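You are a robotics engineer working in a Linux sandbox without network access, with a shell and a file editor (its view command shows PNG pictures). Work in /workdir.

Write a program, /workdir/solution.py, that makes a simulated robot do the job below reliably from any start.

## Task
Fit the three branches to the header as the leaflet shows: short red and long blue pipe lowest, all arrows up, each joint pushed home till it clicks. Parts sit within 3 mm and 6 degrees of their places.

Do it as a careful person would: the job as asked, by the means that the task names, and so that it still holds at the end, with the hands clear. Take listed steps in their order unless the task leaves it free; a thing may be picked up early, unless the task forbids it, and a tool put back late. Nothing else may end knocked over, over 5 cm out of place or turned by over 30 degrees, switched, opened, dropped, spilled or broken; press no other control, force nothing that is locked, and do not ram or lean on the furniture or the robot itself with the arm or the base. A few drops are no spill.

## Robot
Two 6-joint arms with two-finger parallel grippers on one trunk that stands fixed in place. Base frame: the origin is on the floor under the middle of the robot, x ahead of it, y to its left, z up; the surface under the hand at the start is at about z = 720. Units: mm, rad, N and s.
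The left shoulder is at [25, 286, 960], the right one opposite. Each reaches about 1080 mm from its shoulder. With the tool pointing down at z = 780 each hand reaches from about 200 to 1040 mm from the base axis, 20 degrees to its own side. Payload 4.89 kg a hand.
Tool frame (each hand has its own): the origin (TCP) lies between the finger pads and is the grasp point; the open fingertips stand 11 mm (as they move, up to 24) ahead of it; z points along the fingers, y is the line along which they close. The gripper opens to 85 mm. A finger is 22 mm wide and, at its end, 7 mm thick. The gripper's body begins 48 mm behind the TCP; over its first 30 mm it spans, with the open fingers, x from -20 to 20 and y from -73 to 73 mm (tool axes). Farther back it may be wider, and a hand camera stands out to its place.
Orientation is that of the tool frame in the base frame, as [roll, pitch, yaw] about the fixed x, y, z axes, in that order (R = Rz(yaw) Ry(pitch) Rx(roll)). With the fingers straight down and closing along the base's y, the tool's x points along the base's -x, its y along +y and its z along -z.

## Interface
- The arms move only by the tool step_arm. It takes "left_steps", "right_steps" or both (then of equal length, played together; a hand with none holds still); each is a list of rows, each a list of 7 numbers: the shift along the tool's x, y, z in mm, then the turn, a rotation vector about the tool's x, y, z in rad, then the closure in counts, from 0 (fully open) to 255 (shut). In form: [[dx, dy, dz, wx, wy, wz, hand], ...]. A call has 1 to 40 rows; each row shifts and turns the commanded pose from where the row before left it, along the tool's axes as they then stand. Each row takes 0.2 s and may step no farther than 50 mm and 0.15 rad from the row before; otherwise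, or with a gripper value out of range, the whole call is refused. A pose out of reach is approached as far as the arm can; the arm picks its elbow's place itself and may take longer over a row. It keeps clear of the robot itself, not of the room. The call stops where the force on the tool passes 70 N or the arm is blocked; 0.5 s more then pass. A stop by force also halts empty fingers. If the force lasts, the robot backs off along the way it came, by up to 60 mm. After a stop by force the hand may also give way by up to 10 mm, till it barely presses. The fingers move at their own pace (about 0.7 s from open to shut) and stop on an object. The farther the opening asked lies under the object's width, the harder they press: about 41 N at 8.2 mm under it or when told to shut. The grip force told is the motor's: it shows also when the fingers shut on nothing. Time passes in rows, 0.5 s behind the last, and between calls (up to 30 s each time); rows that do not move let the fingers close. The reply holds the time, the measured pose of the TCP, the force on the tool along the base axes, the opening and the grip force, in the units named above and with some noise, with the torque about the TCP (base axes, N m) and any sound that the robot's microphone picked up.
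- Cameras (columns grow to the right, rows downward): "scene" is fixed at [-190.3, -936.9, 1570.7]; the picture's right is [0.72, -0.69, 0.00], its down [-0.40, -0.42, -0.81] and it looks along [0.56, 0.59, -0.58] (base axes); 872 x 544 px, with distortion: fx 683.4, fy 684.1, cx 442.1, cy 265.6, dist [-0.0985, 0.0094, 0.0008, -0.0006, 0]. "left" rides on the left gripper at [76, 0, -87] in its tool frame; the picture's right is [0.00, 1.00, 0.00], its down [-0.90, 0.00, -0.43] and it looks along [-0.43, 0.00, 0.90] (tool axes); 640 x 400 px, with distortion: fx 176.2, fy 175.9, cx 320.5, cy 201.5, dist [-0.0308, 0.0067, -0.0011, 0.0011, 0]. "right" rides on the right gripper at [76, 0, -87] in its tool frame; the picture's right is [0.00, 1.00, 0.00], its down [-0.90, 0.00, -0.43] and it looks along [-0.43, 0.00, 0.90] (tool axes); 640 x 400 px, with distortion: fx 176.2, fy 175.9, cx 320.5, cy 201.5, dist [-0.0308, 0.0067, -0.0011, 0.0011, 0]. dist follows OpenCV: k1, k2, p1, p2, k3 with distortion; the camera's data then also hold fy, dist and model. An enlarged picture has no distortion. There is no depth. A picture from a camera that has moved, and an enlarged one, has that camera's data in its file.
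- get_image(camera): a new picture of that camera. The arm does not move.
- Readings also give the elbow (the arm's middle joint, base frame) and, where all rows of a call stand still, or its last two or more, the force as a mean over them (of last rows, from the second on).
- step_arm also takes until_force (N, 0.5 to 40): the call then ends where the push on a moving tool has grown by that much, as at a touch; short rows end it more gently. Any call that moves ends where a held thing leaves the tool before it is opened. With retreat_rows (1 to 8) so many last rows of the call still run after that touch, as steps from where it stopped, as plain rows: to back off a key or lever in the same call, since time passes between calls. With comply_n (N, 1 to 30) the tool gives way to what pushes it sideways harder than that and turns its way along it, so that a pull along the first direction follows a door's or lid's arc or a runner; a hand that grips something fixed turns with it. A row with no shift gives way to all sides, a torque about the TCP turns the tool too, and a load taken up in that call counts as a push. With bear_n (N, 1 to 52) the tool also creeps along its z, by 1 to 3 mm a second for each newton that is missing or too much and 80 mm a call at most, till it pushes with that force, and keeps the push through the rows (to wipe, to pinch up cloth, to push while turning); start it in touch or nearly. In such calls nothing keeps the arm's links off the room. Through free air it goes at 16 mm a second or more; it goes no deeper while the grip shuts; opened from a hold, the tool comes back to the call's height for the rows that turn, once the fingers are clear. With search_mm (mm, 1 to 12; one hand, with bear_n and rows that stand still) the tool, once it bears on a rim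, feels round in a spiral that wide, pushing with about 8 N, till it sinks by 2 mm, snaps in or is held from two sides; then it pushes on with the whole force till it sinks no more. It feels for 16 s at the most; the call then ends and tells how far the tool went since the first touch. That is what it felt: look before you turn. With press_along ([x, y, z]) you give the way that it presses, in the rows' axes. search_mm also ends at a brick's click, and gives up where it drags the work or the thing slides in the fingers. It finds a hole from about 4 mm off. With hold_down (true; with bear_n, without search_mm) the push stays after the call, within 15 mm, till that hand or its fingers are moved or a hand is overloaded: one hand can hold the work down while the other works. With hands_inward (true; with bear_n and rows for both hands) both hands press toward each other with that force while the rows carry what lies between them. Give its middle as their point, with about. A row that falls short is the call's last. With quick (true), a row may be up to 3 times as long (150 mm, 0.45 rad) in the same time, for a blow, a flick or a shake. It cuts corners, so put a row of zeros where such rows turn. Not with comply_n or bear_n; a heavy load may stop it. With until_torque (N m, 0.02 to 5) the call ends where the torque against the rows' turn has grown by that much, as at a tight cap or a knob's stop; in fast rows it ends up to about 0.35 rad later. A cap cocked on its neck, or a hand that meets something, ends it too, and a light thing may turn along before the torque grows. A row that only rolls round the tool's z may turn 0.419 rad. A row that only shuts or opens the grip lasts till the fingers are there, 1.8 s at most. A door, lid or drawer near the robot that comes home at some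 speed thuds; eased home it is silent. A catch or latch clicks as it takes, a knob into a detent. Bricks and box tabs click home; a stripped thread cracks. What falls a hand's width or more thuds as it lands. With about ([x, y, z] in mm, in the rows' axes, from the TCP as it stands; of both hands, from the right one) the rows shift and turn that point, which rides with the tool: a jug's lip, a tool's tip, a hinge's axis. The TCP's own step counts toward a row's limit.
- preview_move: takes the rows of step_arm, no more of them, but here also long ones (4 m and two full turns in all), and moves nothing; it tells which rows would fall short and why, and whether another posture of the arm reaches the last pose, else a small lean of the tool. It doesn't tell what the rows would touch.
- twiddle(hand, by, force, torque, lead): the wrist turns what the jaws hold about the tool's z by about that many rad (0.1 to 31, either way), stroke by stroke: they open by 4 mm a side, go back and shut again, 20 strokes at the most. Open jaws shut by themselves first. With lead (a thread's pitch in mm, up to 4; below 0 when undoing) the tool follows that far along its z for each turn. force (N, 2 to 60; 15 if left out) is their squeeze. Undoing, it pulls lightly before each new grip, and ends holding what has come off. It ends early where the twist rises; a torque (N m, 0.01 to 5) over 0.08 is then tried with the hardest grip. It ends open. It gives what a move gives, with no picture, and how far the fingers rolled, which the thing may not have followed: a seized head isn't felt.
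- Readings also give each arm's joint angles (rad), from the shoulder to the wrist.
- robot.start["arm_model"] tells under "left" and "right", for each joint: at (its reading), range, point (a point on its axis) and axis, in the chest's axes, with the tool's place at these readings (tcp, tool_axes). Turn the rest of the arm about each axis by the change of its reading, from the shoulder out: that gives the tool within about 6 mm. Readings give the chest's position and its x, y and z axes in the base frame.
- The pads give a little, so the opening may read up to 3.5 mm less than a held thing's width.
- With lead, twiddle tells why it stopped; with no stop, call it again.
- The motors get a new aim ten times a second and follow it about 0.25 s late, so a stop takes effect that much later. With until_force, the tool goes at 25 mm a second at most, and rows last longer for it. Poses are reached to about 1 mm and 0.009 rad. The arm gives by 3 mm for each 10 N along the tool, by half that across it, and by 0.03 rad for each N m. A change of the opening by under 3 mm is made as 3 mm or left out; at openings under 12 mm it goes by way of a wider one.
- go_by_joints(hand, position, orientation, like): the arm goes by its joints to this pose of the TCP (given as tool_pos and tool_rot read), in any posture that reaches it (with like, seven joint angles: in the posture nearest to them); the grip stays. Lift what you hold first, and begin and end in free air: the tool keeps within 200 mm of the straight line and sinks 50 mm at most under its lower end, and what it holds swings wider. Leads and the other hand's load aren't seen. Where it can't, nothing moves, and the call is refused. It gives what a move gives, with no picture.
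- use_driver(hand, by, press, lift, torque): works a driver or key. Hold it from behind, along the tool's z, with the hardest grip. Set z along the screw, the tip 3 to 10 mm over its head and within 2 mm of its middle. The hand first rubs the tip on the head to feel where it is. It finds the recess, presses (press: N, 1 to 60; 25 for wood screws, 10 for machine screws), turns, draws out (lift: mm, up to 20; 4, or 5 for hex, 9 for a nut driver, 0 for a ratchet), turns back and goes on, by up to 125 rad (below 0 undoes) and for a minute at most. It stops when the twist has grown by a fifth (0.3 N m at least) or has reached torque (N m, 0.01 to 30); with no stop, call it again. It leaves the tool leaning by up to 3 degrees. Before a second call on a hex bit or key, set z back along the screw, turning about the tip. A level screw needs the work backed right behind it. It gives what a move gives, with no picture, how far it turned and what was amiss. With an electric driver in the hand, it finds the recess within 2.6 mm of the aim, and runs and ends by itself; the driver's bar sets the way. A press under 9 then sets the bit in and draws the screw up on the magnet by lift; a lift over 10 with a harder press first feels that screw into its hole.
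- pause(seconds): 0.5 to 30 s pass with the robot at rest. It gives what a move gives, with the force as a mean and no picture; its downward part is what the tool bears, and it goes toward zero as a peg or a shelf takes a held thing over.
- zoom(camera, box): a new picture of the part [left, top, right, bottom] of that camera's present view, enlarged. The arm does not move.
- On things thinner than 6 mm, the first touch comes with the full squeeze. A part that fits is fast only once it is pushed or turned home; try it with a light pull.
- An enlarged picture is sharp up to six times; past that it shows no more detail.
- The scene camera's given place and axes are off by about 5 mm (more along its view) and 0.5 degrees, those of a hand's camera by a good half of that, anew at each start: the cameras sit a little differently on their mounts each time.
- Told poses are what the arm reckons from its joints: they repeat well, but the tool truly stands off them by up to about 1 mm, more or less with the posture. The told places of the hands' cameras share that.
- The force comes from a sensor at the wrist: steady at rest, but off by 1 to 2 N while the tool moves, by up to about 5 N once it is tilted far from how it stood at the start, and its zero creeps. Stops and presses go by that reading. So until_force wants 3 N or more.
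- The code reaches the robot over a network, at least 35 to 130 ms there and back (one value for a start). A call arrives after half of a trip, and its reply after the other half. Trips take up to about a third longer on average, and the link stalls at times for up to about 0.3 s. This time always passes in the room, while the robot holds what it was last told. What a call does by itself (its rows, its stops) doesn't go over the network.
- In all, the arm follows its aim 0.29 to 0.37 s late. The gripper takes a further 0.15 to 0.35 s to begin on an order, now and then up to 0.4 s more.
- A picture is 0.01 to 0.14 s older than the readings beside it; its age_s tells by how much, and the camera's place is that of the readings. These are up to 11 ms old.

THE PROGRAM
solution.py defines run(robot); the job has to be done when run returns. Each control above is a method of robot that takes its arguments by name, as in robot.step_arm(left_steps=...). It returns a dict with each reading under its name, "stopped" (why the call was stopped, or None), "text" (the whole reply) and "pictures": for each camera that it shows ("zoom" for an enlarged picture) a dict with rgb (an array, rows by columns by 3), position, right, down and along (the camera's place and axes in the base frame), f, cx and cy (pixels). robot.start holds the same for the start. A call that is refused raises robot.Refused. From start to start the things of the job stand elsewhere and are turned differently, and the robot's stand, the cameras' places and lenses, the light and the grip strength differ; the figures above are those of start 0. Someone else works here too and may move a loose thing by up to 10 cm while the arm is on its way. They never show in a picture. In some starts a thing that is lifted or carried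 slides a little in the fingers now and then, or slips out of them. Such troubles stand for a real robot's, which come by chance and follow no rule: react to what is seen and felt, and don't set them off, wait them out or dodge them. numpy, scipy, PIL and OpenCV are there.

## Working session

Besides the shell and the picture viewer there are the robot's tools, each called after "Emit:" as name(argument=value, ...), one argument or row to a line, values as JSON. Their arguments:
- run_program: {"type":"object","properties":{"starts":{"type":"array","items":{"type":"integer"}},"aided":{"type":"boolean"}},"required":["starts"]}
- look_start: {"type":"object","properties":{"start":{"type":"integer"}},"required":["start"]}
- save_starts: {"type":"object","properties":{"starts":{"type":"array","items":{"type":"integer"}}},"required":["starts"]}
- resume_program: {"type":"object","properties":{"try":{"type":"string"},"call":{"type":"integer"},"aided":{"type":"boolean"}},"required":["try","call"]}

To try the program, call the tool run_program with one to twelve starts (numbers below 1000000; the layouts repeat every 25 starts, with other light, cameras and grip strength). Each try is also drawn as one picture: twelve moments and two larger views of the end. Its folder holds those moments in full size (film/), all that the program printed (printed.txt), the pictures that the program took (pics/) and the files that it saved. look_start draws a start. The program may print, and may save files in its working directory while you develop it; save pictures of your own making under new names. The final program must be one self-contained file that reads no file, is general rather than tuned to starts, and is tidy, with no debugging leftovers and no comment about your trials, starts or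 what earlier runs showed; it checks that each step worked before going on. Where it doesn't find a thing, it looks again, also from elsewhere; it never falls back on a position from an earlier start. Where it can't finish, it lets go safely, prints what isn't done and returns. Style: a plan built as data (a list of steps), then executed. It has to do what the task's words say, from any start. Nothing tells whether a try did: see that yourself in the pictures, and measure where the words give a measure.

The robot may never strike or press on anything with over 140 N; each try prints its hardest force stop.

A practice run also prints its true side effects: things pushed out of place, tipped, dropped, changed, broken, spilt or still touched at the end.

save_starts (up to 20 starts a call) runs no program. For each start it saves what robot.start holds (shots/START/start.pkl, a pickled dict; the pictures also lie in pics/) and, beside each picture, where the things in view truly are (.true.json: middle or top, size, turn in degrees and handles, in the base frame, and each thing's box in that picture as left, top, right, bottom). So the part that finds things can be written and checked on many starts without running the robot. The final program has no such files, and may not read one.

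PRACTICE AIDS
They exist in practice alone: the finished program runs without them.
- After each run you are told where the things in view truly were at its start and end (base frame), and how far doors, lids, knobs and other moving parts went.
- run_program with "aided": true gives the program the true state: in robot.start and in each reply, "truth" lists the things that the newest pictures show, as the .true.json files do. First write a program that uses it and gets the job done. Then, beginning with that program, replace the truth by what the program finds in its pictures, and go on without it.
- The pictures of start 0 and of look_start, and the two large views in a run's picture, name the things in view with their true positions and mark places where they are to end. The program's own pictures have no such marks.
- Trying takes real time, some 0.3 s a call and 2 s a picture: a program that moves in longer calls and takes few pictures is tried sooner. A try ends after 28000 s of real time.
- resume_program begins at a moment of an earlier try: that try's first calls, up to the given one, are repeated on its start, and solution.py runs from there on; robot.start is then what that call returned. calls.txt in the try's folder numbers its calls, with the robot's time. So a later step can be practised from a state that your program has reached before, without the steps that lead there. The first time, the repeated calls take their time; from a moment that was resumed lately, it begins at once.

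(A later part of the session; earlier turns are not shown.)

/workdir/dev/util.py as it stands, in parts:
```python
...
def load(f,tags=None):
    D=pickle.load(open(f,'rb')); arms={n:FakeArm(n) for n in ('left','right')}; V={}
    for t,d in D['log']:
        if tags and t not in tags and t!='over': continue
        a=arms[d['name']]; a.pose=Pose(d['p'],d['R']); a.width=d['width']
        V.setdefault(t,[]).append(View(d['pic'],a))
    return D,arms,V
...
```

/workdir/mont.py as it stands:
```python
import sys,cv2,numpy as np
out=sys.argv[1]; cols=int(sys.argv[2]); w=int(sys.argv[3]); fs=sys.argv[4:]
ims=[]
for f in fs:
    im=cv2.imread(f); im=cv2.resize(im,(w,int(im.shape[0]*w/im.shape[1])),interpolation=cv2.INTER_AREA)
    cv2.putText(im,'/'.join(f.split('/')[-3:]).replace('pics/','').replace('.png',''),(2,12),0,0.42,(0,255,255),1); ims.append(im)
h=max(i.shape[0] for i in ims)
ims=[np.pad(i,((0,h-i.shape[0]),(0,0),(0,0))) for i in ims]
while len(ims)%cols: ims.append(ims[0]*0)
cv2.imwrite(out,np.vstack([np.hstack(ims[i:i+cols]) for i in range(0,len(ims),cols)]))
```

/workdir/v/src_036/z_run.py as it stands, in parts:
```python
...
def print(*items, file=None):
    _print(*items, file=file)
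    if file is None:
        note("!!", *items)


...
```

View /tmp/see.png

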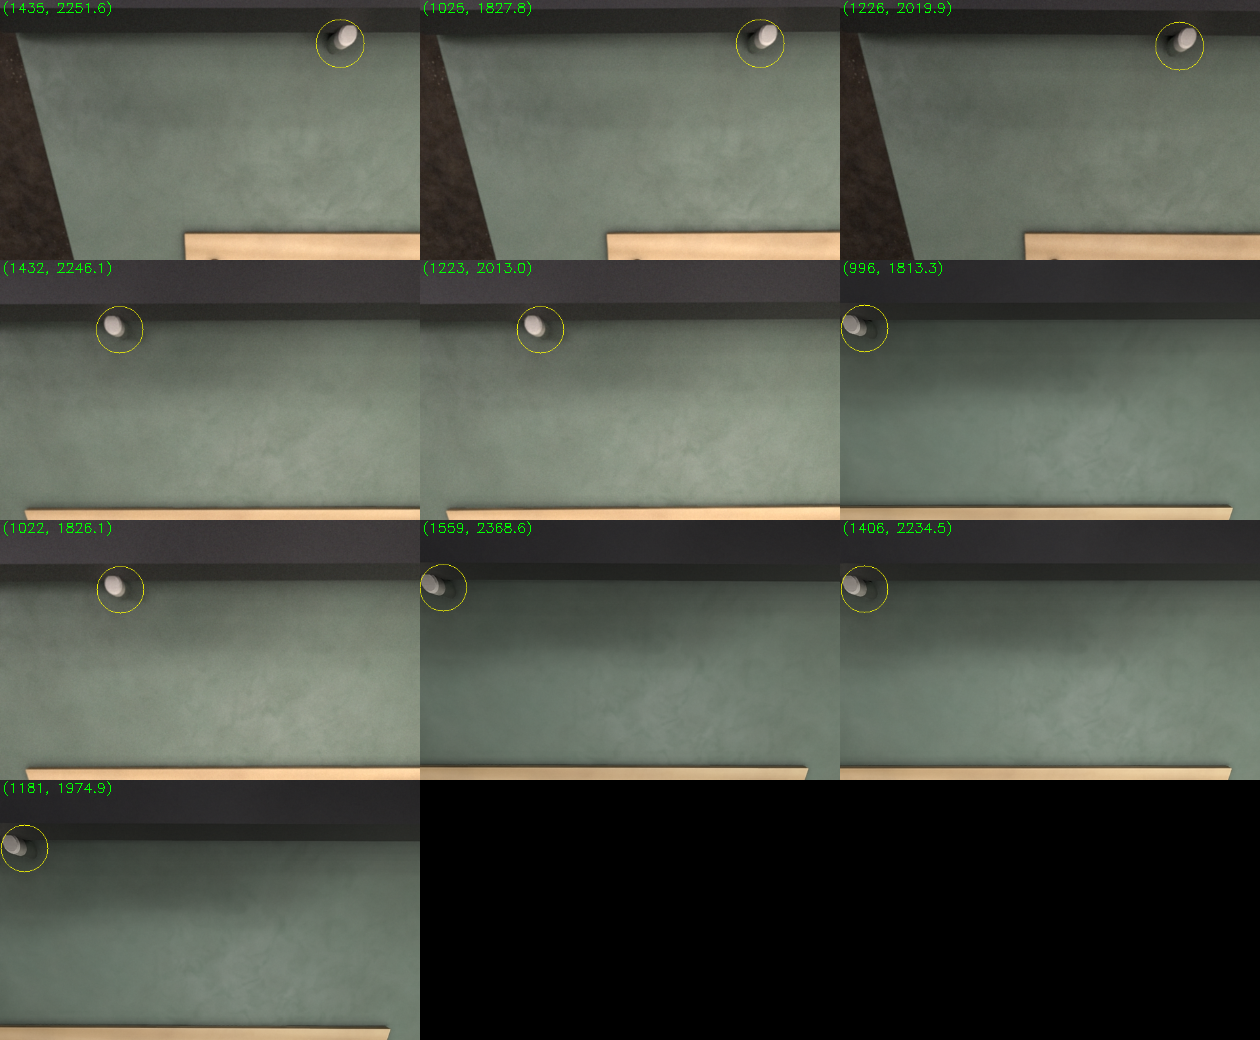

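```bash
cd /workdir && cat src/e_find.py
```

```text
# ---------------------------------------------------------------- finding things

AXIS_HEIGHT = 13.0
FLIP = Pose(R=np.diag([1.0, -1.0, -1.0]))


def patch(xs, ys, spacing):
    """A grid of points in a level rectangle."""
    x, y = (np.linspace(a, b, int(abs(b - a) / spacing) + 1) for a, b in (xs, ys))
    return np.stack(np.meshgrid(x, y, [0.0], indexing="ij"), -1)[:, :, 0]


class Chart:
    """The colours on the table as seen from above, merged from pictures."""

    def __init__(self, frame, xs, ys, step, views, height, blockers=()):
        self.frame, self.step, self.views = frame, step, views
        self.cells = patch(xs, (ys[0], ys[0] + (ys[1] - ys[0]) // step * step), step)
        self.cells[..., 0] = xs[0] + step * np.arange(len(self.cells))[:, None]
        self.cells[..., 2] = height(self.cells)
        points = frame(self.cells)
        total, weights = np.zeros((*points.shape[:2], len(COLOURS)), np.float32), np.zeros(points.shape[:2], np.float32)
        for view in views:
            rays = view.camera.p - points
            reach = np.linalg.norm(rays, axis=-1)
            uv = view.project(points)
            weight = (rays[..., 2] / reach) ** 8 * (view.f / reach) ** 4 * view.holds(uv)
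            weight = (weight * sample(view.free_of(list(blockers)), uv)).astype(np.float32)
            total, weights = total + weight[..., None] * sample(view.shares, uv), weights + weight
        self.seen = weights > 1e-6
        self.shares = total / (weights[..., None] + 1e-9)

    def layer(self, *colours):
        return self.shares[..., [colour_index(c) for c in colours]].sum(-1)

    def matches(self, stencil, angles, count, apart):
        """The best places for a stencil of (points, colours, weight); gives (score, pose) pairs."""
        reach = int(max(np.linalg.norm(points, axis=-1).max() for points, _, _ in stencil) / self.step) + 1
        layers = {colours: self.layer(*colours) for _, colours, _ in stencil}
        scores = []
        for angle in angles:
            kernels = {colours: np.zeros((2 * reach + 1,) * 2, np.float32) for colours in layers}
            for points, colours, weight in stencil:
                spots = np.round(points.reshape(-1, 3) @ turn(angle * UP).T / self.step).astype(int) + reach
                np.add.at(kernels[colours], (spots[:, 0], spots[:, 1]), weight / len(spots))
            scores.append(sum(cv2.filter2D(layers[c], -1, kernels[c], borderType=cv2.BORDER_CONSTANT)
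                              for c in layers))
        best, which = np.max(scores, 0), np.argmax(scores, 0)
        found = []
        for _ in range(count):
            cell = np.unravel_index(best.argmax(), best.shape)
            found.append((float(best[cell]), self.frame @ Pose(self.cells[cell], turn(angles[which[cell]] * UP))))
            best[np.linalg.norm((self.cells - self.cells[cell])[..., :2], axis=-1) < apart] = -1
        return found


def find_kit(views):
    """The kit's rough pose, or None."""
    table = Pose(TABLE_Z * UP)
    chart = Chart(table, (200, 1100), (-800, 800), 4, views, lambda cells: BOARD_TOP)
    cells = patch((-150, 170), (-400, 400), 4).reshape(-1, 3) + 5 * UP
    board, stand = BOARD.distance(cells * (1, 1, 0) - 4 * UP), STAND.distance(cells + 7 * UP)
    wood = ("wood", "dark wood")
    stencil = [(cells[(board < 0) & (stand > 10)], wood, 0.7), (cells[stand < -4], ("slate", "grey"), 0.3),
               (cells[(board > 0) & (board < 25)], wood, -0.5)]
    score, pose = chart.matches(stencil, np.radians(np.arange(-30, 31)), 1, 0)[0]
    return pose.shifted(-BOARD_TOP * UP) if score > 0.6 else None


def find_backdrop(kit, views):
    """The wall at the mat's far edge and the cards that stand before it, as solids."""
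    chart = Chart(kit, (60, 600), (-900, 1100), 4, views, lambda cells: 3.0)
    mat = ndimage.binary_opening(chart.layer("mat") > 0.5, np.ones((3, 3)))
    edge = np.percentile((chart.cells[..., 0] * mat).max(0)[mat.any(0)], 80)
    wall = box((edge - 4, edge + 400), (-2000, 2000), (-100, 1500)).placed(kit)
    half = LEAFLET_WIDTH / 2
    stencil = [(patch((2, 14), (-half, half), 4), ("grey",), 1.0),
               (patch((-14, -2), (-half, half), 4), ("mat",), 0.6)]
    stencil += [(patch((2, 14), (side * half, side * (half + 40)), 4), ("mat",), 0.2) for side in (1, -1)]
    found = chart.matches(stencil, np.radians(np.arange(-10, 10.5)), 2, LEAFLET_WIDTH)
    return [wall] + [leaflet_solid(pose.shifted(-3 * UP)) for score, pose in found if score > 1.25]


class Clutter:
    """Whatever stands on the table and is not known, taken as blocks of one height; also the free spots."""
    HEIGHT = 75.0

    def __init__(self, chart):
        self.chart = chart
        heights = ground(chart.cells)
        low, high = (f(heights, 9) for f in (ndimage.minimum_filter, ndimage.maximum_filter))
        plain = chart.layer("mat") * (low == 0) + chart.layer("wood", "dark wood") * (high > 0) > 0.5
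        strange = ndimage.binary_opening(chart.seen & ~plain & (high <= BOARD_TOP), np.ones((6, 6)))
        self.gaps = ndimage.distance_transform_edt(~strange) * chart.step
        flat = chart.seen & ~strange & (low == high) & (high <= BOARD_TOP)
        roomy = ndimage.distance_transform_edt(np.pad(flat, 1))[1:-1, 1:-1] * chart.step > 44
        roomy &= self.gaps > 70
        self.spots = chart.frame(np.dstack([chart.cells[..., :2], heights])[::8, ::8][roomy[::8, ::8]])

    def distance(self, points):
        local = self.chart.frame.local(points)
        index = (local[..., :2] - self.chart.cells[0, 0, :2]) / self.chart.step
        cell = np.clip(index, 0, np.subtract(self.gaps.shape, 1))
        gap = self.gaps[cell[..., 0].astype(int), cell[..., 1].astype(int)]
        gap = gap + np.linalg.norm(index - cell, axis=-1) * self.chart.step
        return np.hypot(gap, np.maximum(local[..., 2] - self.HEIGHT, 0))


def part_stencil(part):
    """The part as it looks from above when it lies along x."""
    stencil, start = [], -part.length / 2
    colours = {section[3] for section in part.sections}
    for colour in colours:
        points = [patch((z, z), (-0.6 * part.radius_at(z), 0.6 * part.radius_at(z)), 2).reshape(-1, 3)
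                  for z in np.arange(start + 1, -start, 2) if part.section_at(z)[3] == colour]
        stencil.append((np.vstack(points), (colour,), 1 / len(colours)))
    for end in (1, -1):
        colour, radius = part.section_at(end * -start)[3], part.radius_at(end * -start)
        stencil.append((patch((end * (3 - start), end * (9 - start)), (-radius / 2, radius / 2), 2), (colour,), -0.25))
        for side in (1, -1):
            flank = patch((0, end * -start), (side * (radius + 3), side * (radius + 7)), 2)
            stencil.append((flank, (colour,), -0.15))
    return stencil


def resting(part, pose, kit):
    """The pose of the part lying at this place, as it would rest on the table and the kit."""
    along = np.linspace(-0.5, 0.5, 15) * part.length
    way = unit(pose.x * (1, 1, 0))
    heights = ground(kit.local(pose.p + along[:, None] * way)) + [part.radius_at(z) for z in along]
    slopes = np.linspace(-0.45, 0.45, 37)
    middles = (heights - slopes[:, None] * along).max(1) + 0.5 * np.abs(slopes)
    middle = np.r_[pose.p[:2], kit.p[2] + middles.min()]
    return Pose(middle, axes(way + slopes[middles.argmin()] * UP, UP))


def guesses_for(part, chart):
    """Poses in which the part may lie, or stand in the rack."""
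    found = chart.matches(part_stencil(part), np.radians(np.arange(0, 360, 10)), 5, 18)
    guesses = [resting(part, pose, chart.frame) for score, pose in found if score > max(0.2, found[0][0] - 0.4)]
    return guesses + [chart.frame @ Pose(hole + UP * part.length / 2) for hole in RACK_HOLES if part.radius < 10]


def silhouette_match(part, middles, ways, views):
    """For each middle and axis, how well the part's colours fill its silhouette and end at its border."""
    half, total = part.length / 2, 0
    spots = [(z, side * (part.radius_at(z) + out), part.section_at(z)[3], weight)
             for z in np.linspace(2 - half, half - 2, 9) for side in (1, -1) for out, weight in ((-3, 1), (3, -0.6))]
    spots += [(end * (half + 0.6 * part.radius + 3), 0, part.section_at(end * half)[3], -2) for end in (1, -1)]
    along, aside, colours, weights = zip(*spots)
    for view in views:
        across = unit(np.cross(ways, view.camera.p - middles))
        points = middles[:, None] + np.c_[[along]].T * ways[:, None] + np.c_[[aside]].T * across[:, None]
        shares = sample(view.shares, view.project(points))[:, range(len(spots)), list(map(colour_index, colours))]
        total = total + shares @ weights
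    return total / len(views)


def colour_spots(part, chart, near):
    """The places on the table that show the part's colours most and are not far from the point."""
    colours = tuple({colour if colour in VIVID else "grey" for *_, colour in part.sections})
    stencil = [(patch((-8, 8), (-8, 8), 2), (colour,), 1.0) for colour in colours]
    stencil += [(patch((x - 6, x + 6), (y - 6, y + 6), 2), colours, -0.25) for x, y in product((-40, 40), repeat=2)]
    found = [(score - np.linalg.norm((pose.p - near)[:2]) / 400, pose.p)
             for score, pose in chart.matches(stencil, [0.0], 16, 55) if score > 0.3]
    return [spot for _, spot in sorted(found, key=lambda pair: -pair[0])[:3]]


def propped_guess(part, upright, views, blockers):
    """Among many poses tried at random around the place where the part may stand, the one that matches best."""
    random = np.random.default_rng(2)
    ways = unit(random.normal(size=(6000, 3)))
    middles = upright + random.normal(size=ways.shape) * (15, 15, 10)
    middles[:, 2] -= (1 - np.abs(ways[:, 2])) * random.uniform(0, part.length / 2, len(ways))
    for step in (6.0, 4.0, 3.0, 2.0, 1.0, 0.0):
        match = silhouette_match(part, middles, ways, views) - 9 * (distances(blockers, middles, 9.0) < 4)
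        best = np.argsort(-match)[:40].repeat(30)
        middles = middles[best] + random.normal(size=(len(best), 3)) * step
        ways = unit(ways[best] + random.normal(size=(len(best), 3)) * step / 30)
    return Pose(middles[0], axes(ways[0], UP + level(0)))


def likeness(coat, pose, views, blockers, unseen):
    """How well the pictures show the coat's colours, from 0 to 1; steel that mirrors the table doesn't count."""
    points, normals, colours, shiny = coat
    sums, counts = np.zeros((2, len(COLOURS)))
    for view in views:
        uv, sight = view.project(pose(points)), unit(pose.local(view.camera.p) - points)
        facing = (sight * normals).sum(1)
        mirrored = (2 * facing[:, None] * normals - sight) @ pose.R[2]
        keep = (facing > 0.45) & view.holds(uv) & ~(shiny & (mirrored < -0.25))
        keep[keep] = ~hidden(pose(points[keep]), view.camera.p, blockers + view.hand, 0.0)
        if keep.any():
            np.add.at(sums, colours[keep], sample(view.shares, uv[keep])[np.arange(keep.sum()), colours[keep]])
            np.add.at(counts, colours[keep], 1)
    return float(np.mean(sums[counts > 3] / counts[counts > 3])) if (counts > 3).any() else unseen


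def arrow_matches(part, pose, views, angles, blockers=()):
    """For each angle, how well that side shows an arrow up the part's z and one down it; NaN where it is not seen."""
    z, arc = np.meshgrid(np.arange(-10, 10.1, 0.5), np.arange(-6, 6.1, 0.5), indexing="ij")
    head, shaft, tip = (4.7, 1.7, 8.7) if part.hexagon else (min(5.5, 0.6 * part.radius), 2.0, 8.0)
    arrow = (np.abs(arc) < np.where(z > 0, head * (1 - z / tip), shaft * (z > -tip))).astype(np.float32)
    arrow = cv2.GaussianBlur(arrow, (0, 0), 1) * (1 if part.arrow == "white" else -1)
    arrow -= arrow.mean(0)
    matches = np.full((len(angles), 2), np.nan)
    for view, (k, angle) in product(views, enumerate(angles)):
        normal = level(angle)
        if normal @ unit(pose.local(view.camera.p)) < 0.3:
            continue
        if part.hexagon:
            points = HEX_FLAT * normal + arc[..., None] * np.cross(UP, normal)
        else:
            around = angle + arc / part.radius
            points = part.radius * np.stack([np.cos(around), np.sin(around), 0 * z], -1)
        uv = view.project(pose(points + z[..., None] * UP))
        if view.holds(uv).all() and not hidden(pose([part.radius * normal]), view.camera.p, blockers, 0.0)[0]:
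            shade = np.log(sample(view.rgb, uv)[..., 1] + 20)
            shade -= shade.mean(0)
            scale = np.linalg.norm(arrow) * np.sqrt((shade ** 2).sum() + shade.size * 0.02 ** 2)
            matches[k] = np.fmax(matches[k], [(shade * arrow).sum() / scale, (shade * arrow[::-1]).sum() / scale])
    return matches


def arrow_match(part, pose, views):
    """How well the printed arrows match pointing up the part's z, and down it, from 0 to 1."""
    return np.nan_to_num(arrow_matches(part, pose, views, part.arrow_angles)).max(0)


def points_down(part, pose, views):
    """Whether the part has arrows that clearly point against the pose's z."""
    return bool(part.arrow) and np.subtract(*arrow_match(part, pose, views)) < -0.15


def with_blank_sides(part, pose, views, blockers):
    """The check valve's pose, turned so that its two faces without an arrow are toward its y."""
    matches = arrow_matches(part, pose, views, np.radians(range(90, 450, 60)), blockers).max(1)
    note("  faces", matches)
    blank = np.nan_to_num(matches - 0.45).reshape(2, 3).sum(0).argmin()
    return pose @ Pose(R=turn(blank * np.pi / 3 * UP))


@dataclass
class Sighting:
    """A part's pose, how well the pictures bear it out, and how clearly they tell its top from its foot."""
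    part: Part
    pose: Pose
    score: float
    sureness: float

    def solids(self):
        return self.part.placed(self.pose)

    def clashes(self, other):
        axis = np.linspace(-0.4, 0.4, 9)[:, None] * other.part.length * UP
        points = other.pose(np.vstack([axis, other.part.points]))
        return self.part is other.part or distances(self.solids(), points, 1.0).min() < -5


def examine(part, guess, views, blockers, slack=1.0):
    """Fits the part to the pictures near the guess, whichever way round it lies."""
    def spun(pose, count):
        return [pose @ Pose(R=turn(2 * np.pi * k / count * UP)) for k in range(count)]

    def looks(pose):
        return likeness(part.coat, pose, views, blockers, 0.75 * (abs(pose.z[2]) > 0.7))

    starts = spun(guess, 12)[:12 if part.handle else 2 if part.hexagon else 1]
    if not part.arrow:
        starts.append(guess @ FLIP)
    spread = np.array([2.5, 2.5, 2.5, 0.07, 0.07, 0.15 if part.hexagon else 1e-4]) * slack
    found = []
    for start in sorted(starts, key=looks)[-3:]:
        pose, edges = fit_pose(part, start, views, spread, blockers, 80)
        pose = max(spun(pose, 6), key=looks) if part.handle else pose
        score = (edges.max() + edges.mean()) / 2 * min(1.0, 0.2 + looks(pose))
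        score *= 1 - 0.4 * likeness(part.beyond, pose, views, blockers, 0.4) if abs(pose.z[2]) < 0.7 else 1
        found.append(Sighting(part, pose, score, 0.0))
    best, *others = sorted(found, key=lambda sighting: -sighting.score)
    if part.arrow:
        if part.hexagon and not part.handle:
            best.pose = with_blank_sides(part, best.pose, views, blockers)
        up, down = arrow_match(part, best.pose, views)
        best.pose = best.pose if up > down else best.pose @ FLIP
        best.score *= min(1.0, 0.7 + 0.4 * max(up, down))
        best.sureness = abs(up - down)
    else:
        best.sureness = best.score - max([0.0] + [o.score for o in others if o.pose.z @ best.pose.z < 0])
    return best


def find_propped(part, uprights, views, blockers):
    """The sighting of the part standing with its middle at one of these points, or leaning there; else None."""
    guesses = [Pose(point) for point in uprights] + [propped_guess(part, uprights[-1], views, blockers)]
    found = [examine(part, guess, views, blockers, 1.5) for guess in guesses]
    note("  propped", part.name, len(views), *[np.r_[s.pose.p - uprights[0], s.pose.z, s.score] for s in found])
    found = [s for s in found if s.score > 0.42 and distances(blockers, s.pose.p[None])[0] > -8 * (s.pose.z[2] > 0.99)]
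    return max(found, key=lambda sighting: sighting.score, default=None)


def best_set(options, chosen=(), record=(0.0, ())):
    """From lists of sightings, at most one of each list so that none clash and the scores sum highest."""
    total = sum(sighting.score for sighting in chosen)
    if total + sum(max((s.score for s in row), default=0) for row in options) <= record[0]:
        return record
    if not options:
        return total, chosen
    for sighting in options[0]:
        rest = [[s for s in row if not sighting.clashes(s)] for row in options[1:]]
        record = best_set(rest, chosen + (sighting,), record)
    return best_set(options[1:], chosen, record)


def find_parts(parts, chart, blockers, mistaken):
    """The sightings of those of the parts that show in the chart's pictures, leaving out known mistakes."""
    options = []
    for part in parts:
        row = []
        for guess in guesses_for(part, chart):
            near = [view for view in chart.views if view.holds(view.project(guess.p), 20)]
            if near:
                near.sort(key=lambda view: np.linalg.norm(view.camera.p - guess.p) / view.f)
                row.append(examine(part, guess, near[:3], blockers))
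        row.sort(key=lambda sighting: -sighting.score)
        options.append([s for k, s in enumerate(row) if s.score > 0.27 and not any(
            o.part is part and np.linalg.norm(o.pose.p - s.pose.p) < 8 for o in row[:k] + mistaken)][:4])
    return best_set(options)[1]
```

```bash
cd /workdir && cat > dev/looks.py <<'EOF'
import sys,glob,json,numpy as np
run=sys.argv[1]; t0=float(sys.argv[2]); t1=float(sys.argv[3]); zt=float(sys.argv[4]) if len(sys.argv)>4 else 738
calls={int(l.split()[0]):float(l.split()[1]) for l in open(run+'/calls.txt')}
for f in sorted(glob.glob(run+'/pics/*_zoom.json'),key=lambda f:int(f.split('/')[-1].split('_')[0])):
    n=int(f.split('/')[-1].split('_')[0])
    if not t0<=calls.get(n,-1)<=t1: continue
    j=json.load(open(f)); import PIL.Image as I; w,h=I.open(f[:-4]+'png').size
    d=np.array(j['along'])+np.array(j['right'])*(w/2-j['cx'])/j['f']+np.array(j['down'])*(h/2-j['cy'])/j['f']
    p=np.array(j['position']); q=p+d*(zt-p[2])/d[2]
    print(n,calls[n],np.round(p),np.round(q[:2]),round(j['f']))
EOF
python3 dev/looks.py runs/036_start15 1380 2130; python3 dev/see.py runs/036_start15 "[170,-152,738]" 2400 6000 | head -70
```

```text
729 1386.0 [387. -84. 960.] [-25956. -18435.] 866
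730 1387.5 [ 363.  165. 1086.] [ 840. -243.] 858
736 1400.3 [311. -28. 925.] [369. -80.] 822
739 1404.4 [ 426. -124.  925.] [367. -76.] 862
742 1408.1 [370. -72. 916.] [368. -76.] 867
751 1437.3 [353. -93. 892.] [376. -68.] 731
755 1443.5 [406. 112. 981.] [-1231.    85.] 723
759 1446.7 [407. 114. 967.] [161272.   2730.] 550
760 1446.8 [ 478.  332. 1080.] [ 667. -350.] 832
765 1452.4 [409. 114. 961.] [-4272.    82.] 541
766 1452.6 [ 478.  332. 1080.] [ 664. -350.] 832
776 1467.2 [354. 115. 947.] [-3776.   125.] 865
777 1467.3 [ 478.  332. 1080.] [ 642. -283.] 834
783 1473.0 [ 703. -352.  935.] [ 658. -289.] 752
786 1475.4 [ 623. -226.  934.] [ 664. -296.] 837
789 1480.0 [ 657. -292.  925.] [ 665. -286.] 867
800 1535.1 [ 677. -279.  902.] [ 657. -290.] 759
811 1553.9 [ 381. -205. 1062.] [852. 202.] 857
814 1561.9 [ 381.   54. 1064.] [ 854. -348.] 852
817 1568.9 [ 346. -118. 1125.] [ 336. -121.] 386
820 1575.7 [ 341. -379. 1124.] [ 333. -382.] 384
823 1581.1 [ 583. -380. 1124.] [ 574. -383.] 384
826 1585.8 [ 747. -363. 1125.] [ 738. -364.] 384
829 1590.4 [ 606. -119. 1124.] [ 594. -124.] 379
834 1596.3 [ 347.  162. 1125.] [338. 160.] 386
837 1602.2 [ 351.  422. 1126.] [342. 420.] 389
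840 1611.2 [ 590.  420. 1126.] [582. 418.] 384
844 1619.6 [ 755.  398. 1124.] [746. 396.] 386
847 1622.1 [ 608.  159. 1126.] [599. 158.] 386
853 1628.8 [492. -18. 945.] [ 503. -101.] 765
856 1631.8 [ 509. -163.  944.] [501. -79.] 854
861 1636.8 [346. -98. 860.] [519. -86.] 867
871 1649.5 [380. -96. 838.] [594. -81.] 864
874 1652.5 [ 362. -193.  815.] [360. -62.] 864
882 1660.4 [284. -79. 921.] [358. -82.] 860
885 1667.3 [434. -79. 923.] [358. -81.] 850
888 1669.9 [357. -70. 914.] [360. -81.] 867
898 1689.3 [359. -98. 891.] [360. -76.] 757
907 1701.2 [ 380. -205. 1063.] [855. 205.] 857
910 1705.9 [ 380.   54. 1063.] [ 855. -349.] 852
913 1709.0 [ 345. -119. 1124.] [ 336. -122.] 384
916 1714.5 [ 342. -379. 1125.] [ 333. -381.] 384
919 1716.7 [ 582. -381. 1125.] [ 573. -383.] 384
923 1720.6 [ 748. -363. 1124.] [ 739. -365.] 384
926 1723.1 [ 604. -120. 1127.] [ 596. -123.] 386
931 1734.3 [ 347.  162. 1125.] [339. 159.] 382
934 1740.5 [ 352.  422. 1126.] [342. 418.] 386
937 1743.5 [ 590.  420. 1125.] [582. 417.] 384
940 1746.3 [ 756.  398. 1126.] [746. 396.] 386
943 1749.2 [ 608.  160. 1126.] [598. 159.] 382
946 1752.0 [381. 645. 921.] [446. 608.] 704
949 1754.6 [516. 579. 919.] [447. 607.] 640
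954 1759.9 [ 796. -731.  981.] [ 857. -554.] 718
957 1764.9 [ 664. -556.  980.] [ 855. -565.] 582
960 1770.0 [ 796. -382.  979.] [ 855. -557.] 705
963 1773.9 [ 795. -791.  979.] [ 856. -596.] 487
966 1776.7 [ 662. -618.  980.] [ 857. -605.] 542
969 1779.6 [ 794. -444.  980.] [ 839. -620.] 624
974 1785.1 [400. 358. 979.] [448. 555.] 681
977 1788.1 [282. 600. 981.] [458. 517.] 541
980 1790.5 [400. 704. 981.] [440. 503.] 458
983 1797.5 [479. 455. 946.] [438. 527.] 640
986 1800.8 [412. 589. 945.] [448. 509.] 832
990 1804.1 [506. 401. 908.] [433. 536.] 647
993 1810.7 [387. 643. 909.] [450. 512.] 862
996 1813.3 [ 247.   84. 1127.] [239.  80.] 388
999 1815.0 [ 279.  353. 1124.] [271. 351.] 386
1002 1816.7 [ 421.  561. 1125.] [413. 559.] 382
1005 1818.3 [ 692.  538. 1126.] [683. 536.] 386
1008 1819.2 [ 731.  309. 1126.] [720. 308.] 382
1011 1820.8 [ 538.  279. 1125.] [530. 278.] 382
1014 1821.6 [ 656.   49. 1125.] [648.  46.] 384
1017 1822.5 [ 477.   81. 1125.] [468.  79.] 382
1022 1826.1 [ 245.  -38. 1126.] [237. -39.] 386
1025 1827.8 [ 274. -308. 1125.] [ 264. -311.] 384
1028 1832.4 [ 411. -519. 1125.] [ 401. -520.] 384
1031 1833.9 [ 681. -501. 1124.] [ 673. -504.] 386
1034 1834.4 [ 723. -272. 1125.] [ 714. -275.] 384
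1037 1835.1 [ 534. -241. 1125.] [ 525. -244.] 384
1040 1839.8 [ 654.  -11. 1125.] [648. -13.] 384
1043 1845.1 [ 476.  -40. 1125.] [467. -42.] 386
1048 1846.2 [594. 595. 922.] [518. 596.] 634
1051 1847.5 [446. 608. 923.] [518. 599.] 856
1056 1848.9 [  91. -636.  980.] [ 129. -444.] 488
1102 1893.3 [  91. -715.  981.] [ 153. -521.] 517
1105 1896.2 [ -27. -609.  980.] [ 152. -521.] 532
1134 1922.4 [  30. -649.  866.] [ 141. -544.] 852
1161 1954.9 [ 194. -692.  867.] [ 142. -542.] 841
1166 1958.0 [ 347.  161. 1125.] [340. 160.] 386
1169 1961.0 [ 351.  423. 1125.] [340. 420.] 382
1172 1963.8 [ 591.  418. 1125.] [581. 417.] 384
1175 1966.2 [ 755.  398. 1126.] [747. 395.] 384
1178 1969.2 [ 608.  159. 1126.] [599. 158.] 384
1181 1974.9 [ 247.   84. 1127.] [238.  81.] 386
1185 1983.0 [ 281.  353. 1127.] [271. 349.] 386
1188 1985.4 [ 421.  561. 1126.] [414. 559.] 386
1191 1989.6 [ 692.  538. 1125.] [683. 536.] 386
1194 1994.3 [ 729.  308. 1126.] [720. 306.] 384
1197 1999.7 [ 539.  281. 1125.] [531. 277.] 384
1200 2000.2 [ 657.   49. 1126.] [649.  46.] 386
1203 2001.0 [ 477.   81. 1125.] [468.  79.] 384
1208 2004.0 [ 342. -119. 1125.] [ 336. -120.] 384
1211 2005.2 [ 343. -379. 1125.] [ 333. -380.] 386
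1214 2009.3 [ 583. -382. 1124.] [ 573. -384.] 384
1217 2011.1 [ 747. -362. 1126.] [ 739. -365.] 384
1220 2011.7 [ 604. -122. 1125.] [ 596. -122.] 384
1223 2013.0 [ 246.  -38. 1125.] [237. -40.] 386
1226 2019.9 [ 274. -308. 1126.] [ 263. -310.] 382
1229 2022.2 [ 410. -520. 1125.] [ 402. -521.] 384
1232 2024.5 [ 680. -502. 1124.] [ 672. -505.] 384
1235 2026.4 [ 723. -272. 1125.] [ 714. -273.] 384
1238 2027.5 [ 533. -240. 1124.] [ 524. -243.] 384
1241 2028.6 [ 656.  -11. 1125.] [647. -13.] 384
1244 2030.8 [ 475.  -38. 1124.] [467. -43.] 384
1249 2032.8 [494. 664. 920.] [450. 605.] 648
1252 2040.0 [413. 542. 920.] [449. 602.] 858
1257 2047.1 [  95. -718.  980.] [ 157. -524.] 505
1260 2052.6 [ -22. -614.  981.] [ 158. -524.] 540
1290 2091.0 [  91. -630.  980.] [ 129. -437.] 484
45
1600 2444.7 411 1.21 1600_zoom.json [ 246.  -39. 1126.]
1603 2447.7 429 1.26 1603_zoom.json [ 273. -308. 1124.]
1635 2493.1 300 2.34 1635_zoom.json [200.  22. 981.]
1649 2515.4 300 2.04 1649_zoom.json [199.  22. 981.]
1654 2524.2 206 4.57 1654_zoom.json [ 276. -268.  872.]
1657 2527.8 207 4.85 1657_zoom.json [273. -33. 873.]
1732 2613.2 410 1.21 1732_zoom.json [ 248.  -35. 1124.]
1735 2614.3 430 1.26 1735_zoom.json [ 273. -308. 1125.]
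1758 2628.1 459 1.21 1758_zoom.json [ 246.   84. 1125.]
1892 2764.7 413 1.22 1892_zoom.json [ 245.  -37. 1127.]
1895 2768.8 429 1.26 1895_zoom.json [ 273. -309. 1124.]
1933 2791.6 462 1.21 1933_zoom.json [ 247.   85. 1127.]
2133 3006.7 410 1.22 2133_zoom.json [ 244.  -38. 1125.]
2136 3008.4 430 1.25 2136_zoom.json [ 274. -308. 1125.]
2159 3021.8 461 1.22 2159_zoom.json [ 245.   83. 1128.]
2293 3157.1 411 1.21 2293_zoom.json [ 246.  -37. 1125.]
2296 3160.7 431 1.25 2296_zoom.json [ 274. -308. 1126.]
2334 3183.7 461 1.2 2334_zoom.json [ 246.   86. 1126.]
2524 3401.9 412 1.21 2524_zoom.json [ 245.  -38. 1126.]
2527 3402.8 429 1.26 2527_zoom.json [ 273. -308. 1124.]
2550 3541.7 460 1.22 2550_zoom.json [ 247.   84. 1125.]
2693 3687.8 412 1.22 2693_zoom.json [ 246.  -38. 1126.]
2696 3688.6 431 1.26 2696_zoom.json [ 273. -308. 1127.]
2734 3759.0 461 1.21 2734_zoom.json [ 248.   83. 1127.]
2766 3802.6 299 2.31 2766_zoom.json [200.  24. 978.]
2780 3822.7 300 2.04 2780_zoom.json [199.  25. 979.]
2785 3831.9 206 4.56 2785_zoom.json [ 272. -267.  875.]
2788 3834.9 208 4.81 2788_zoom.json [273. -32. 874.]
2863 3909.1 409 1.21 2863_zoom.json [ 246.  -36. 1123.]
2866 3910.0 430 1.26 2866_zoom.json [ 273. -308. 1125.]
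2889 3925.4 459 1.21 2889_zoom.json [ 246.   83. 1125.]
3023 4062.4 411 1.22 3023_zoom.json [ 246.  -38. 1126.]
3026 4064.2 430 1.26 3026_zoom.json [ 274. -308. 1125.]
3064 4089.3 460 1.21 3064_zoom.json [ 247.   84. 1125.]
3255 4299.3 463 1.21 3255_zoom.json [ 248.   84. 1129.]
3281 4314.1 413 1.22 3281_zoom.json [ 247.  -37. 1127.]
3284 4319.0 431 1.26 3284_zoom.json [ 274. -309. 1125.]
3440 4467.6 460 1.22 3440_zoom.json [ 247.   83. 1126.]
3481 4493.4 410 1.22 3481_zoom.json [ 246.  -38. 1124.]
3484 4498.7 430 1.25 3484_zoom.json [ 274. -308. 1125.]
3673 4810.4 409 1.22 3673_zoom.json [ 244.  -40. 1124.]
3676 4813.2 430 1.26 3676_zoom.json [ 273. -308. 1125.]
3699 4827.4 459 1.21 3699_zoom.json [ 246.   83. 1125.]
3841 4975.4 408 1.21 3841_zoom.json [ 245.  -41. 1124.]
3844 4975.8 429 1.26 3844_zoom.json [ 273. -307. 1125.]
```

```bash
cd /workdir && sed -n 780,850p runs/036_start15/calls.txt | awk '{printf "%s:%s:%s  ", $1,$2,$4} END {print ""}'; ls runs/036_start15/pics | grep png | sort -n | awk -F_ '$1>=795 && $1<=915' | tr '\n' ' '; cd runs/036_start15/pics; python3 /workdir/mont.py /tmp/m.png 4 320 $(ls | grep png | sort -n | awk -F_ '($1>=800 && $1<=811) || ($1>=853 && $1<=908)')
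```

```text
780:1470.3:preview_move  781:1472.8:step_arm  782:1472.9:zoom  783:1473.0:preview_move  784:1475.2:step_arm  785:1475.2:zoom  786:1475.4:preview_move  787:1478.1:step_arm  788:1478.2:zoom  789:1480.0:preview_move  790:1484.8:step_arm  791:1485.1:preview_move  792:1493.8:step_arm  793:1495.2:step_arm  794:1495.2:zoom  795:1495.7:preview_move  796:1500.6:step_arm  797:1500.7:zoom  798:1526.8:preview_move  799:1534.9:step_arm  800:1535.1:preview_move  801:1541.0:step_arm  802:1541.1:zoom  803:1542.9:step_arm  804:1545.1:step_arm  805:1546.1:step_arm  806:1547.0:step_arm  807:1548.0:step_arm  808:1550.1:step_arm  809:1551.9:step_arm  810:1553.8:step_arm  811:1553.9:zoom  812:1556.7:preview_move  813:1561.8:step_arm  814:1561.9:zoom  815:1564.2:step_arm  816:1565.7:step_arm  817:1568.9:step_arm  818:1569.0:preview_move  819:1575.6:step_arm  820:1575.7:preview_move  821:1580.8:step_arm  822:1580.9:zoom  823:1581.1:preview_move  824:1584.3:step_arm  825:1584.3:zoom  826:1585.8:preview_move  827:1588.5:step_arm  828:1588.6:zoom  829:1590.4:step_arm  830:1592.5:step_arm  831:1593.5:step_arm  832:1594.4:step_arm  833:1595.4:step_arm  834:1596.3:step_arm  835:1598.5:step_arm  836:1600.2:step_arm  837:1602.2:step_arm  838:1602.2:zoom  839:1603.6:preview_move  840:1611.2:step_arm  841:1613.0:step_arm  842:1614.7:step_arm  843:1617.9:step_arm  844:1619.6:step_arm  845:1619.7:preview_move  846:1622.0:step_arm  847:1622.1:zoom  848:1622.3:preview_move  849:1625.6:step_arm  850:1625.7:zoom  
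800_zoom.png 811_zoom.png 814_zoom.png 817_zoom.png 820_zoom.png 823_zoom.png 826_zoom.png 829_zoom.png 834_zoom.png 837_zoom.png 840_zoom.png 844_zoom.png 847_zoom.png 853_zoom.png 856_zoom.png 861_zoom.png 871_zoom.png 874_zoom.png 882_zoom.png 885_zoom.png 888_zoom.png 898_zoom.png 907_zoom.png 910_zoom.png 913_zoom.png 
```

View /tmp/m.png

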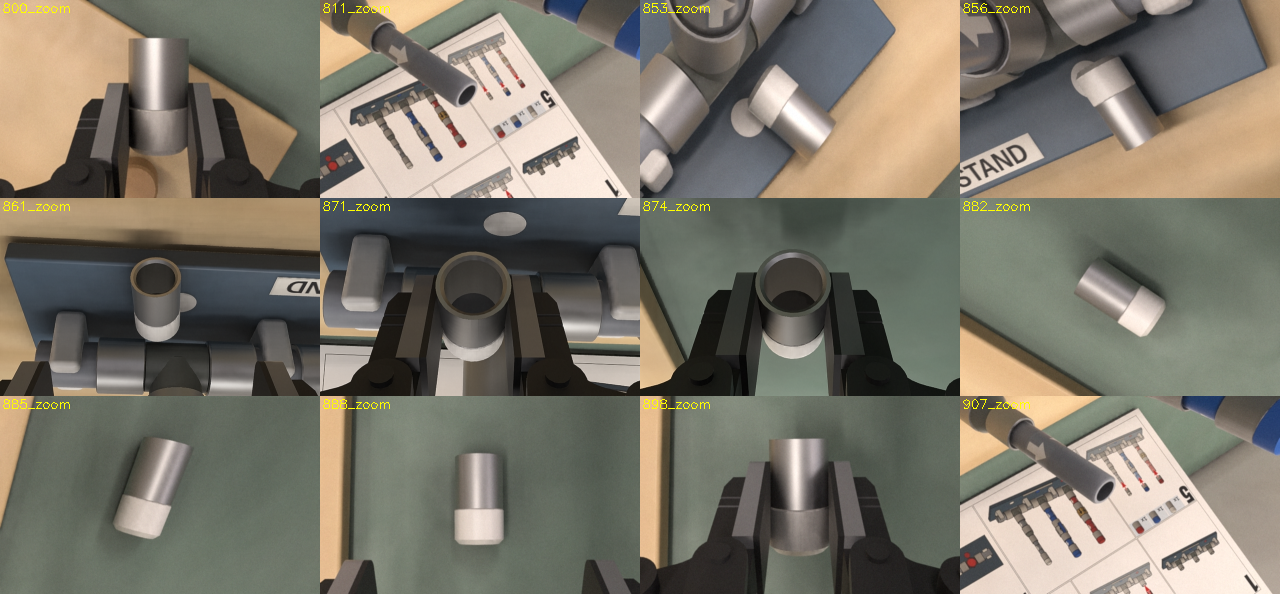

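```bash
cd /workdir && sed -n 38,231p src/c_arm.py; sed -n 26,56p src/g_bench.py
```

```text
def palm_solids(width):
    """The hand without its fingers."""
    camera = Solid(Pose((84, 0, -98), turn([0, -0.44, 0])), (14, 14, 14))
    return knuckle_solids(width) + [camera, rod((38, 0, -120), (75, 0, -103), 7), rod((0, 0, -96), (0, 0, -200), 40),
                                    box((-56, -26), (-19, 19), (-120, -80))]


@lru_cache(maxsize=None)
def finger_points(width):
    return np.vstack([s.skin(3.7) for s in finger_solids(width)])


@lru_cache(maxsize=None)
def hand_points(width, fingers):
    return np.vstack([s.skin(12) for s in (finger_solids(width) if fingers else []) + palm_solids(width)])


class Arm:
    """One arm: its posture for a tool pose, its readings and its moves."""

    def __init__(self, robot, name):
        self.robot, self.name = robot, name
        start = robot.start
        self.shoulder = np.add(start["arm_model"][name]["point"][0], start["chest position"])
        self.side = np.sign(self.shoulder[1])
        self.lens = start["pictures"][name]
        self.picture_size = np.array(self.lens["rgb"].shape[1::-1])
        self.reading = start
        self.closure = 0
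        self.mount = Pose()
        self.cast = None
        self.clicked = False
        self.other = None
        self.dead_ends = []
        self.rest = self.posed((380, 650 * self.side, 1050), -UP, 0.0)
        self.parked = self.solids(self.rest)

    @property
    def pose(self):
        rotation = Rotation.from_euler("xyz", self.reading[self.name + "_tool_rot"])
        return Pose(self.reading[self.name + "_tool_pos"], rotation.as_matrix())

    @property
    def width(self):
        return self.reading[self.name + "_gripper_width"]

    @property
    def empty(self):
        return self.width < 8

    @property
    def force(self):
        return np.array(self.reading[self.name + "_force"])

    def wrist(self, p, z):
        """The wrist's middle, the normal of the arm's plane and the axis of the middle wrist joint."""
        middle = p - TOOL_LENGTH * z
        dx, dy = (middle - self.shoulder)[:2]
        swing = np.arcsin(min(1.0, WRIST_OFFSET / np.hypot(dx, dy)))
        normal = level(np.arctan2(dy, dx) + self.side * swing + np.pi / 2)
        return middle, normal, unit(np.cross(z, normal))

    def twist(self, pose):
        """The angle of the last joint."""
        link = self.wrist(pose.p, pose.z)[2]
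        return float(np.arctan2(-link @ pose.y, -link @ pose.x))

    def posed(self, p, z, twist):
        p, z = np.asarray(p, float), unit(z)
        return Pose(p, axes(z, -self.wrist(p, z)[2]) @ turn(-twist * UP))

    def joints(self, pose):
        """Elbow, forearm's end, first wrist joint and wrist's middle; None where out of reach."""
        middle, normal, link = self.wrist(pose.p, pose.z)
        first = middle - WRIST_LINK * link
        end = first + self.side * WRIST_OFFSET * normal
        span = np.linalg.norm(end - self.shoulder)
        if not 265 < span < UPPER_ARM + FOREARM - 12 or abs(pose.z @ normal) > 0.94:
            return None
        if abs(self.twist(pose)) > MAX_TWIST:
            return None
        bend = np.arccos((UPPER_ARM ** 2 + span ** 2 - FOREARM ** 2) / (2 * UPPER_ARM * span))
        elbow = self.shoulder + UPPER_ARM * turn(-bend * normal) @ unit(end - self.shoulder)
        return elbow, end, first, middle

    def clearance(self, pose, width, solids, load=None, fingers=True):
        """The least distance of hand, load and links from the solids; -inf where out of reach."""
        joints = self.joints(pose)
        if joints is None:
            return -np.inf
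        points = hand_points(round(width), fingers)
        if load is not None:
            points = np.vstack([points, load])
        links = np.vstack([np.linspace(a, b, 6) for a, b in zip(joints, joints[1:])])
        wrist_gap = min(distances(solids, links, 130.0).min(), distances(TRUNK, links[5:], 130.0).min()) - 64
        return min(distances(solids, pose(points)).min(), wrist_gap)

    def solids(self, pose):
        """The arm as an obstacle to the other one."""
        joints = (self.shoulder, *(self.joints(pose) or (pose.p - TOOL_LENGTH * pose.z,)))
        links = [rod(a - 50 * unit(b - a), b + 50 * unit(b - a), 70) for a, b in zip(joints, joints[1:])]
        hand = [rod(a * UP, b * UP, radius) for a, b, radius in ((30, -50, 60), (-40, -130, 105), (-130, -300, 65))]
        return links + [solid.placed(pose) for solid in hand]

    def jaws(self):
        return [solid.placed(self.pose) for solid in jaw_solids(self.width)]

    def between(self, a, b, step):
        """Poses from a to b, one a row, with the last joint kept within its range."""
        twists = self.twist(a), self.twist(b)
        swing = angle_between(a.z, b.z) + abs(twists[1] - twists[0])
        count = int(max(np.linalg.norm(b.p - a.p) / step, swing / 0.11)) + 1
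        while True:
            poses = [self.posed(a.p + t * (b.p - a.p), a.z + t * (b.z - a.z), np.interp(t, (0, 1), twists))
                     for t in np.linspace(0, 1, count + 1)]
            if all(m.near(n, 49, 0.14) for m, n in zip(poses, poses[1:])):
                return poses[1:]
            count += 1 + count // 4

    def play(self, rows, **options):
        """Runs the rows; tells whether they all ran."""
        for first in range(0, len(rows), 40):
            steps = [[float(v) for v in row] + [self.closure] for row in rows[first:first + 40]]
            try:
                self.reading = self.robot.step_arm(**{self.name + "_steps": steps}, **options)
            except self.robot.Refused as refusal:
                print(f"The {self.name} arm refused a move: {refusal}")
                return False
            self.clicked |= "snap" in str(self.reading.get("heard"))
            if self.reading["stopped"]:
                return False
        return True

    def rows_for(self, poses):
        changes = [a.inv() @ b for a, b in zip([self.pose] + poses, poses)]
        return [np.r_[c.p, Rotation.from_matrix(c.R).as_rotvec()] for c in changes]

    def can_follow(self, poses):
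        """Asks the robot whether the arm gets through these poses."""
        steps = [row.tolist() + [self.closure] for row in self.rows_for(poses[::-(len(poses) // 40 + 1)][::-1])]
        try:
            return "fall short" not in self.robot.preview_move(**{self.name + "_steps": steps})["text"]
        except self.robot.Refused:
            return True

    def follow(self, poses, **options):
        return self.play(self.rows_for(poses), **options)

    def move(self, goal, step=30.0, **options):
        return self.follow(self.between(self.pose, goal, step), **options)

    def settle(self, goal, tolerance=0.5):
        """Takes out what is left over from a move."""
        for _ in range(4):
            if self.pose.near(goal, tolerance, 0.008):
                break
            self.move(goal, 10.0)

    def with_camera_at(self, eye, z, twist):
        pose = self.posed(eye, z, twist)
        for _ in range(4):
            pose = self.posed(eye - pose.R @ CAMERA_AT, z, twist)
        return pose

    def pixels(self, pose, points):
        """Where the points show in the whole picture when the tool is in this pose."""
        rays = (pose.local(points) - CAMERA_AT) @ CAMERA_AXES.T
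        spots = rays[:, :2] / np.maximum(rays[:, 2:], 1.0)
        square = np.minimum((spots ** 2).sum(1, keepdims=True), 4.0)
        k1, k2 = self.lens["dist"][:2]
        return spots * (1 + k1 * square + k2 * square ** 2) * self.lens["f"] + (self.lens["cx"], self.lens["cy"])

    def sees(self, pose, points):
        """Whether the points would show in the picture, clear of the own fingers."""
        pixels = self.pixels(pose, points)
        if (pixels < 12).any() or (pixels > self.picture_size - 12).any():
            return False
        rays = CAMERA_AT + unit(pose.local(points) - CAMERA_AT)[:, None] * np.arange(30, 150, 6)[:, None]
        return distances(jaw_solids(self.width), rays, 9.0).min() > 4

    def look(self, points=None, zoom=5.0):
        """A picture that is enlarged as far as it still holds the points; the whole view without them."""
        whole = self.picture_size
        pixels = np.array([0 * whole, whole]) if points is None else self.pixels(self.pose, np.array(points))
        size = whole * np.clip(((np.ptp(pixels, axis=0) + 14) / whole).max(), 1 / zoom, 1)
        corner = np.clip((pixels.min(0) + pixels.max(0) - size) / 2, 0, whole - size)
        reply = self.robot.zoom(camera=self.name, box=[int(v) for v in np.r_[corner, corner + size]])
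        return View(reply["pictures"]["zoom"], self)

    def open_to(self, width):
        closure = int(round(np.interp(width, (0, 22.8, 31.9, 60.0, 85.0), (255, 185, 160, 79, 0))))
        if closure != self.closure:
            self.closure = closure
            self.play([np.zeros(6)] * 2)
        fall = [lifted(goal, height, back), lifted(goal, height, 0)]
        yield rise + fall
        yield rise + [arm.posed((rise[1].p + fall[0].p) / 2, -UP, (arm.twist(start) + arm.twist(goal)) / 2)] + fall


def skim(poses, clear):
    """The poses, each raised no more than it takes to be clear; None where that can't be done."""
    rises, rise = [], 0
    for pose in poses:
        while rise > 0 and clear(pose.shifted((rise - 10) * UP)):
            rise -= 10
        while not clear(pose.shifted(rise * UP)):
            rise += 10
            if rise > 380:
                return None
        rises.append(rise)
    ramp = -45.0 * np.maximum(np.abs(np.arange(-8, 9)) - 1, 0)
    return [pose.shifted(rise * UP) for pose, rise in zip(poses, ndimage.grey_dilation(rises, structure=ramp))]


def low_ways(arm, start, goal, clear):
    """Lists of stops that keep a load low and turn it upright late: a round part that falls far rolls far."""
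    height = min(start.p[2], goal.p[2])
    first, last = (Pose((*pose.p[:2], height), pose.R) for pose in (start, goal))
    flat = -bearing(np.arctan2(-goal.z[1], -goal.z[0]), np.pi / 2 - angle_between(start.z, -UP))
    span = np.linalg.norm(first.p - last.p)
    near, front = (arm.posed(p, flat, arm.twist(goal))
                   for p in (last.p + (first.p - last.p) * min(1, 110 / (span + 1)), last.p - (110, 0, 0)))
    corner = Pose((min(front.p[0], first.p[0]), first.p[1], height), first.R)
    courses = [[first, last]]
    if span > 30:
```

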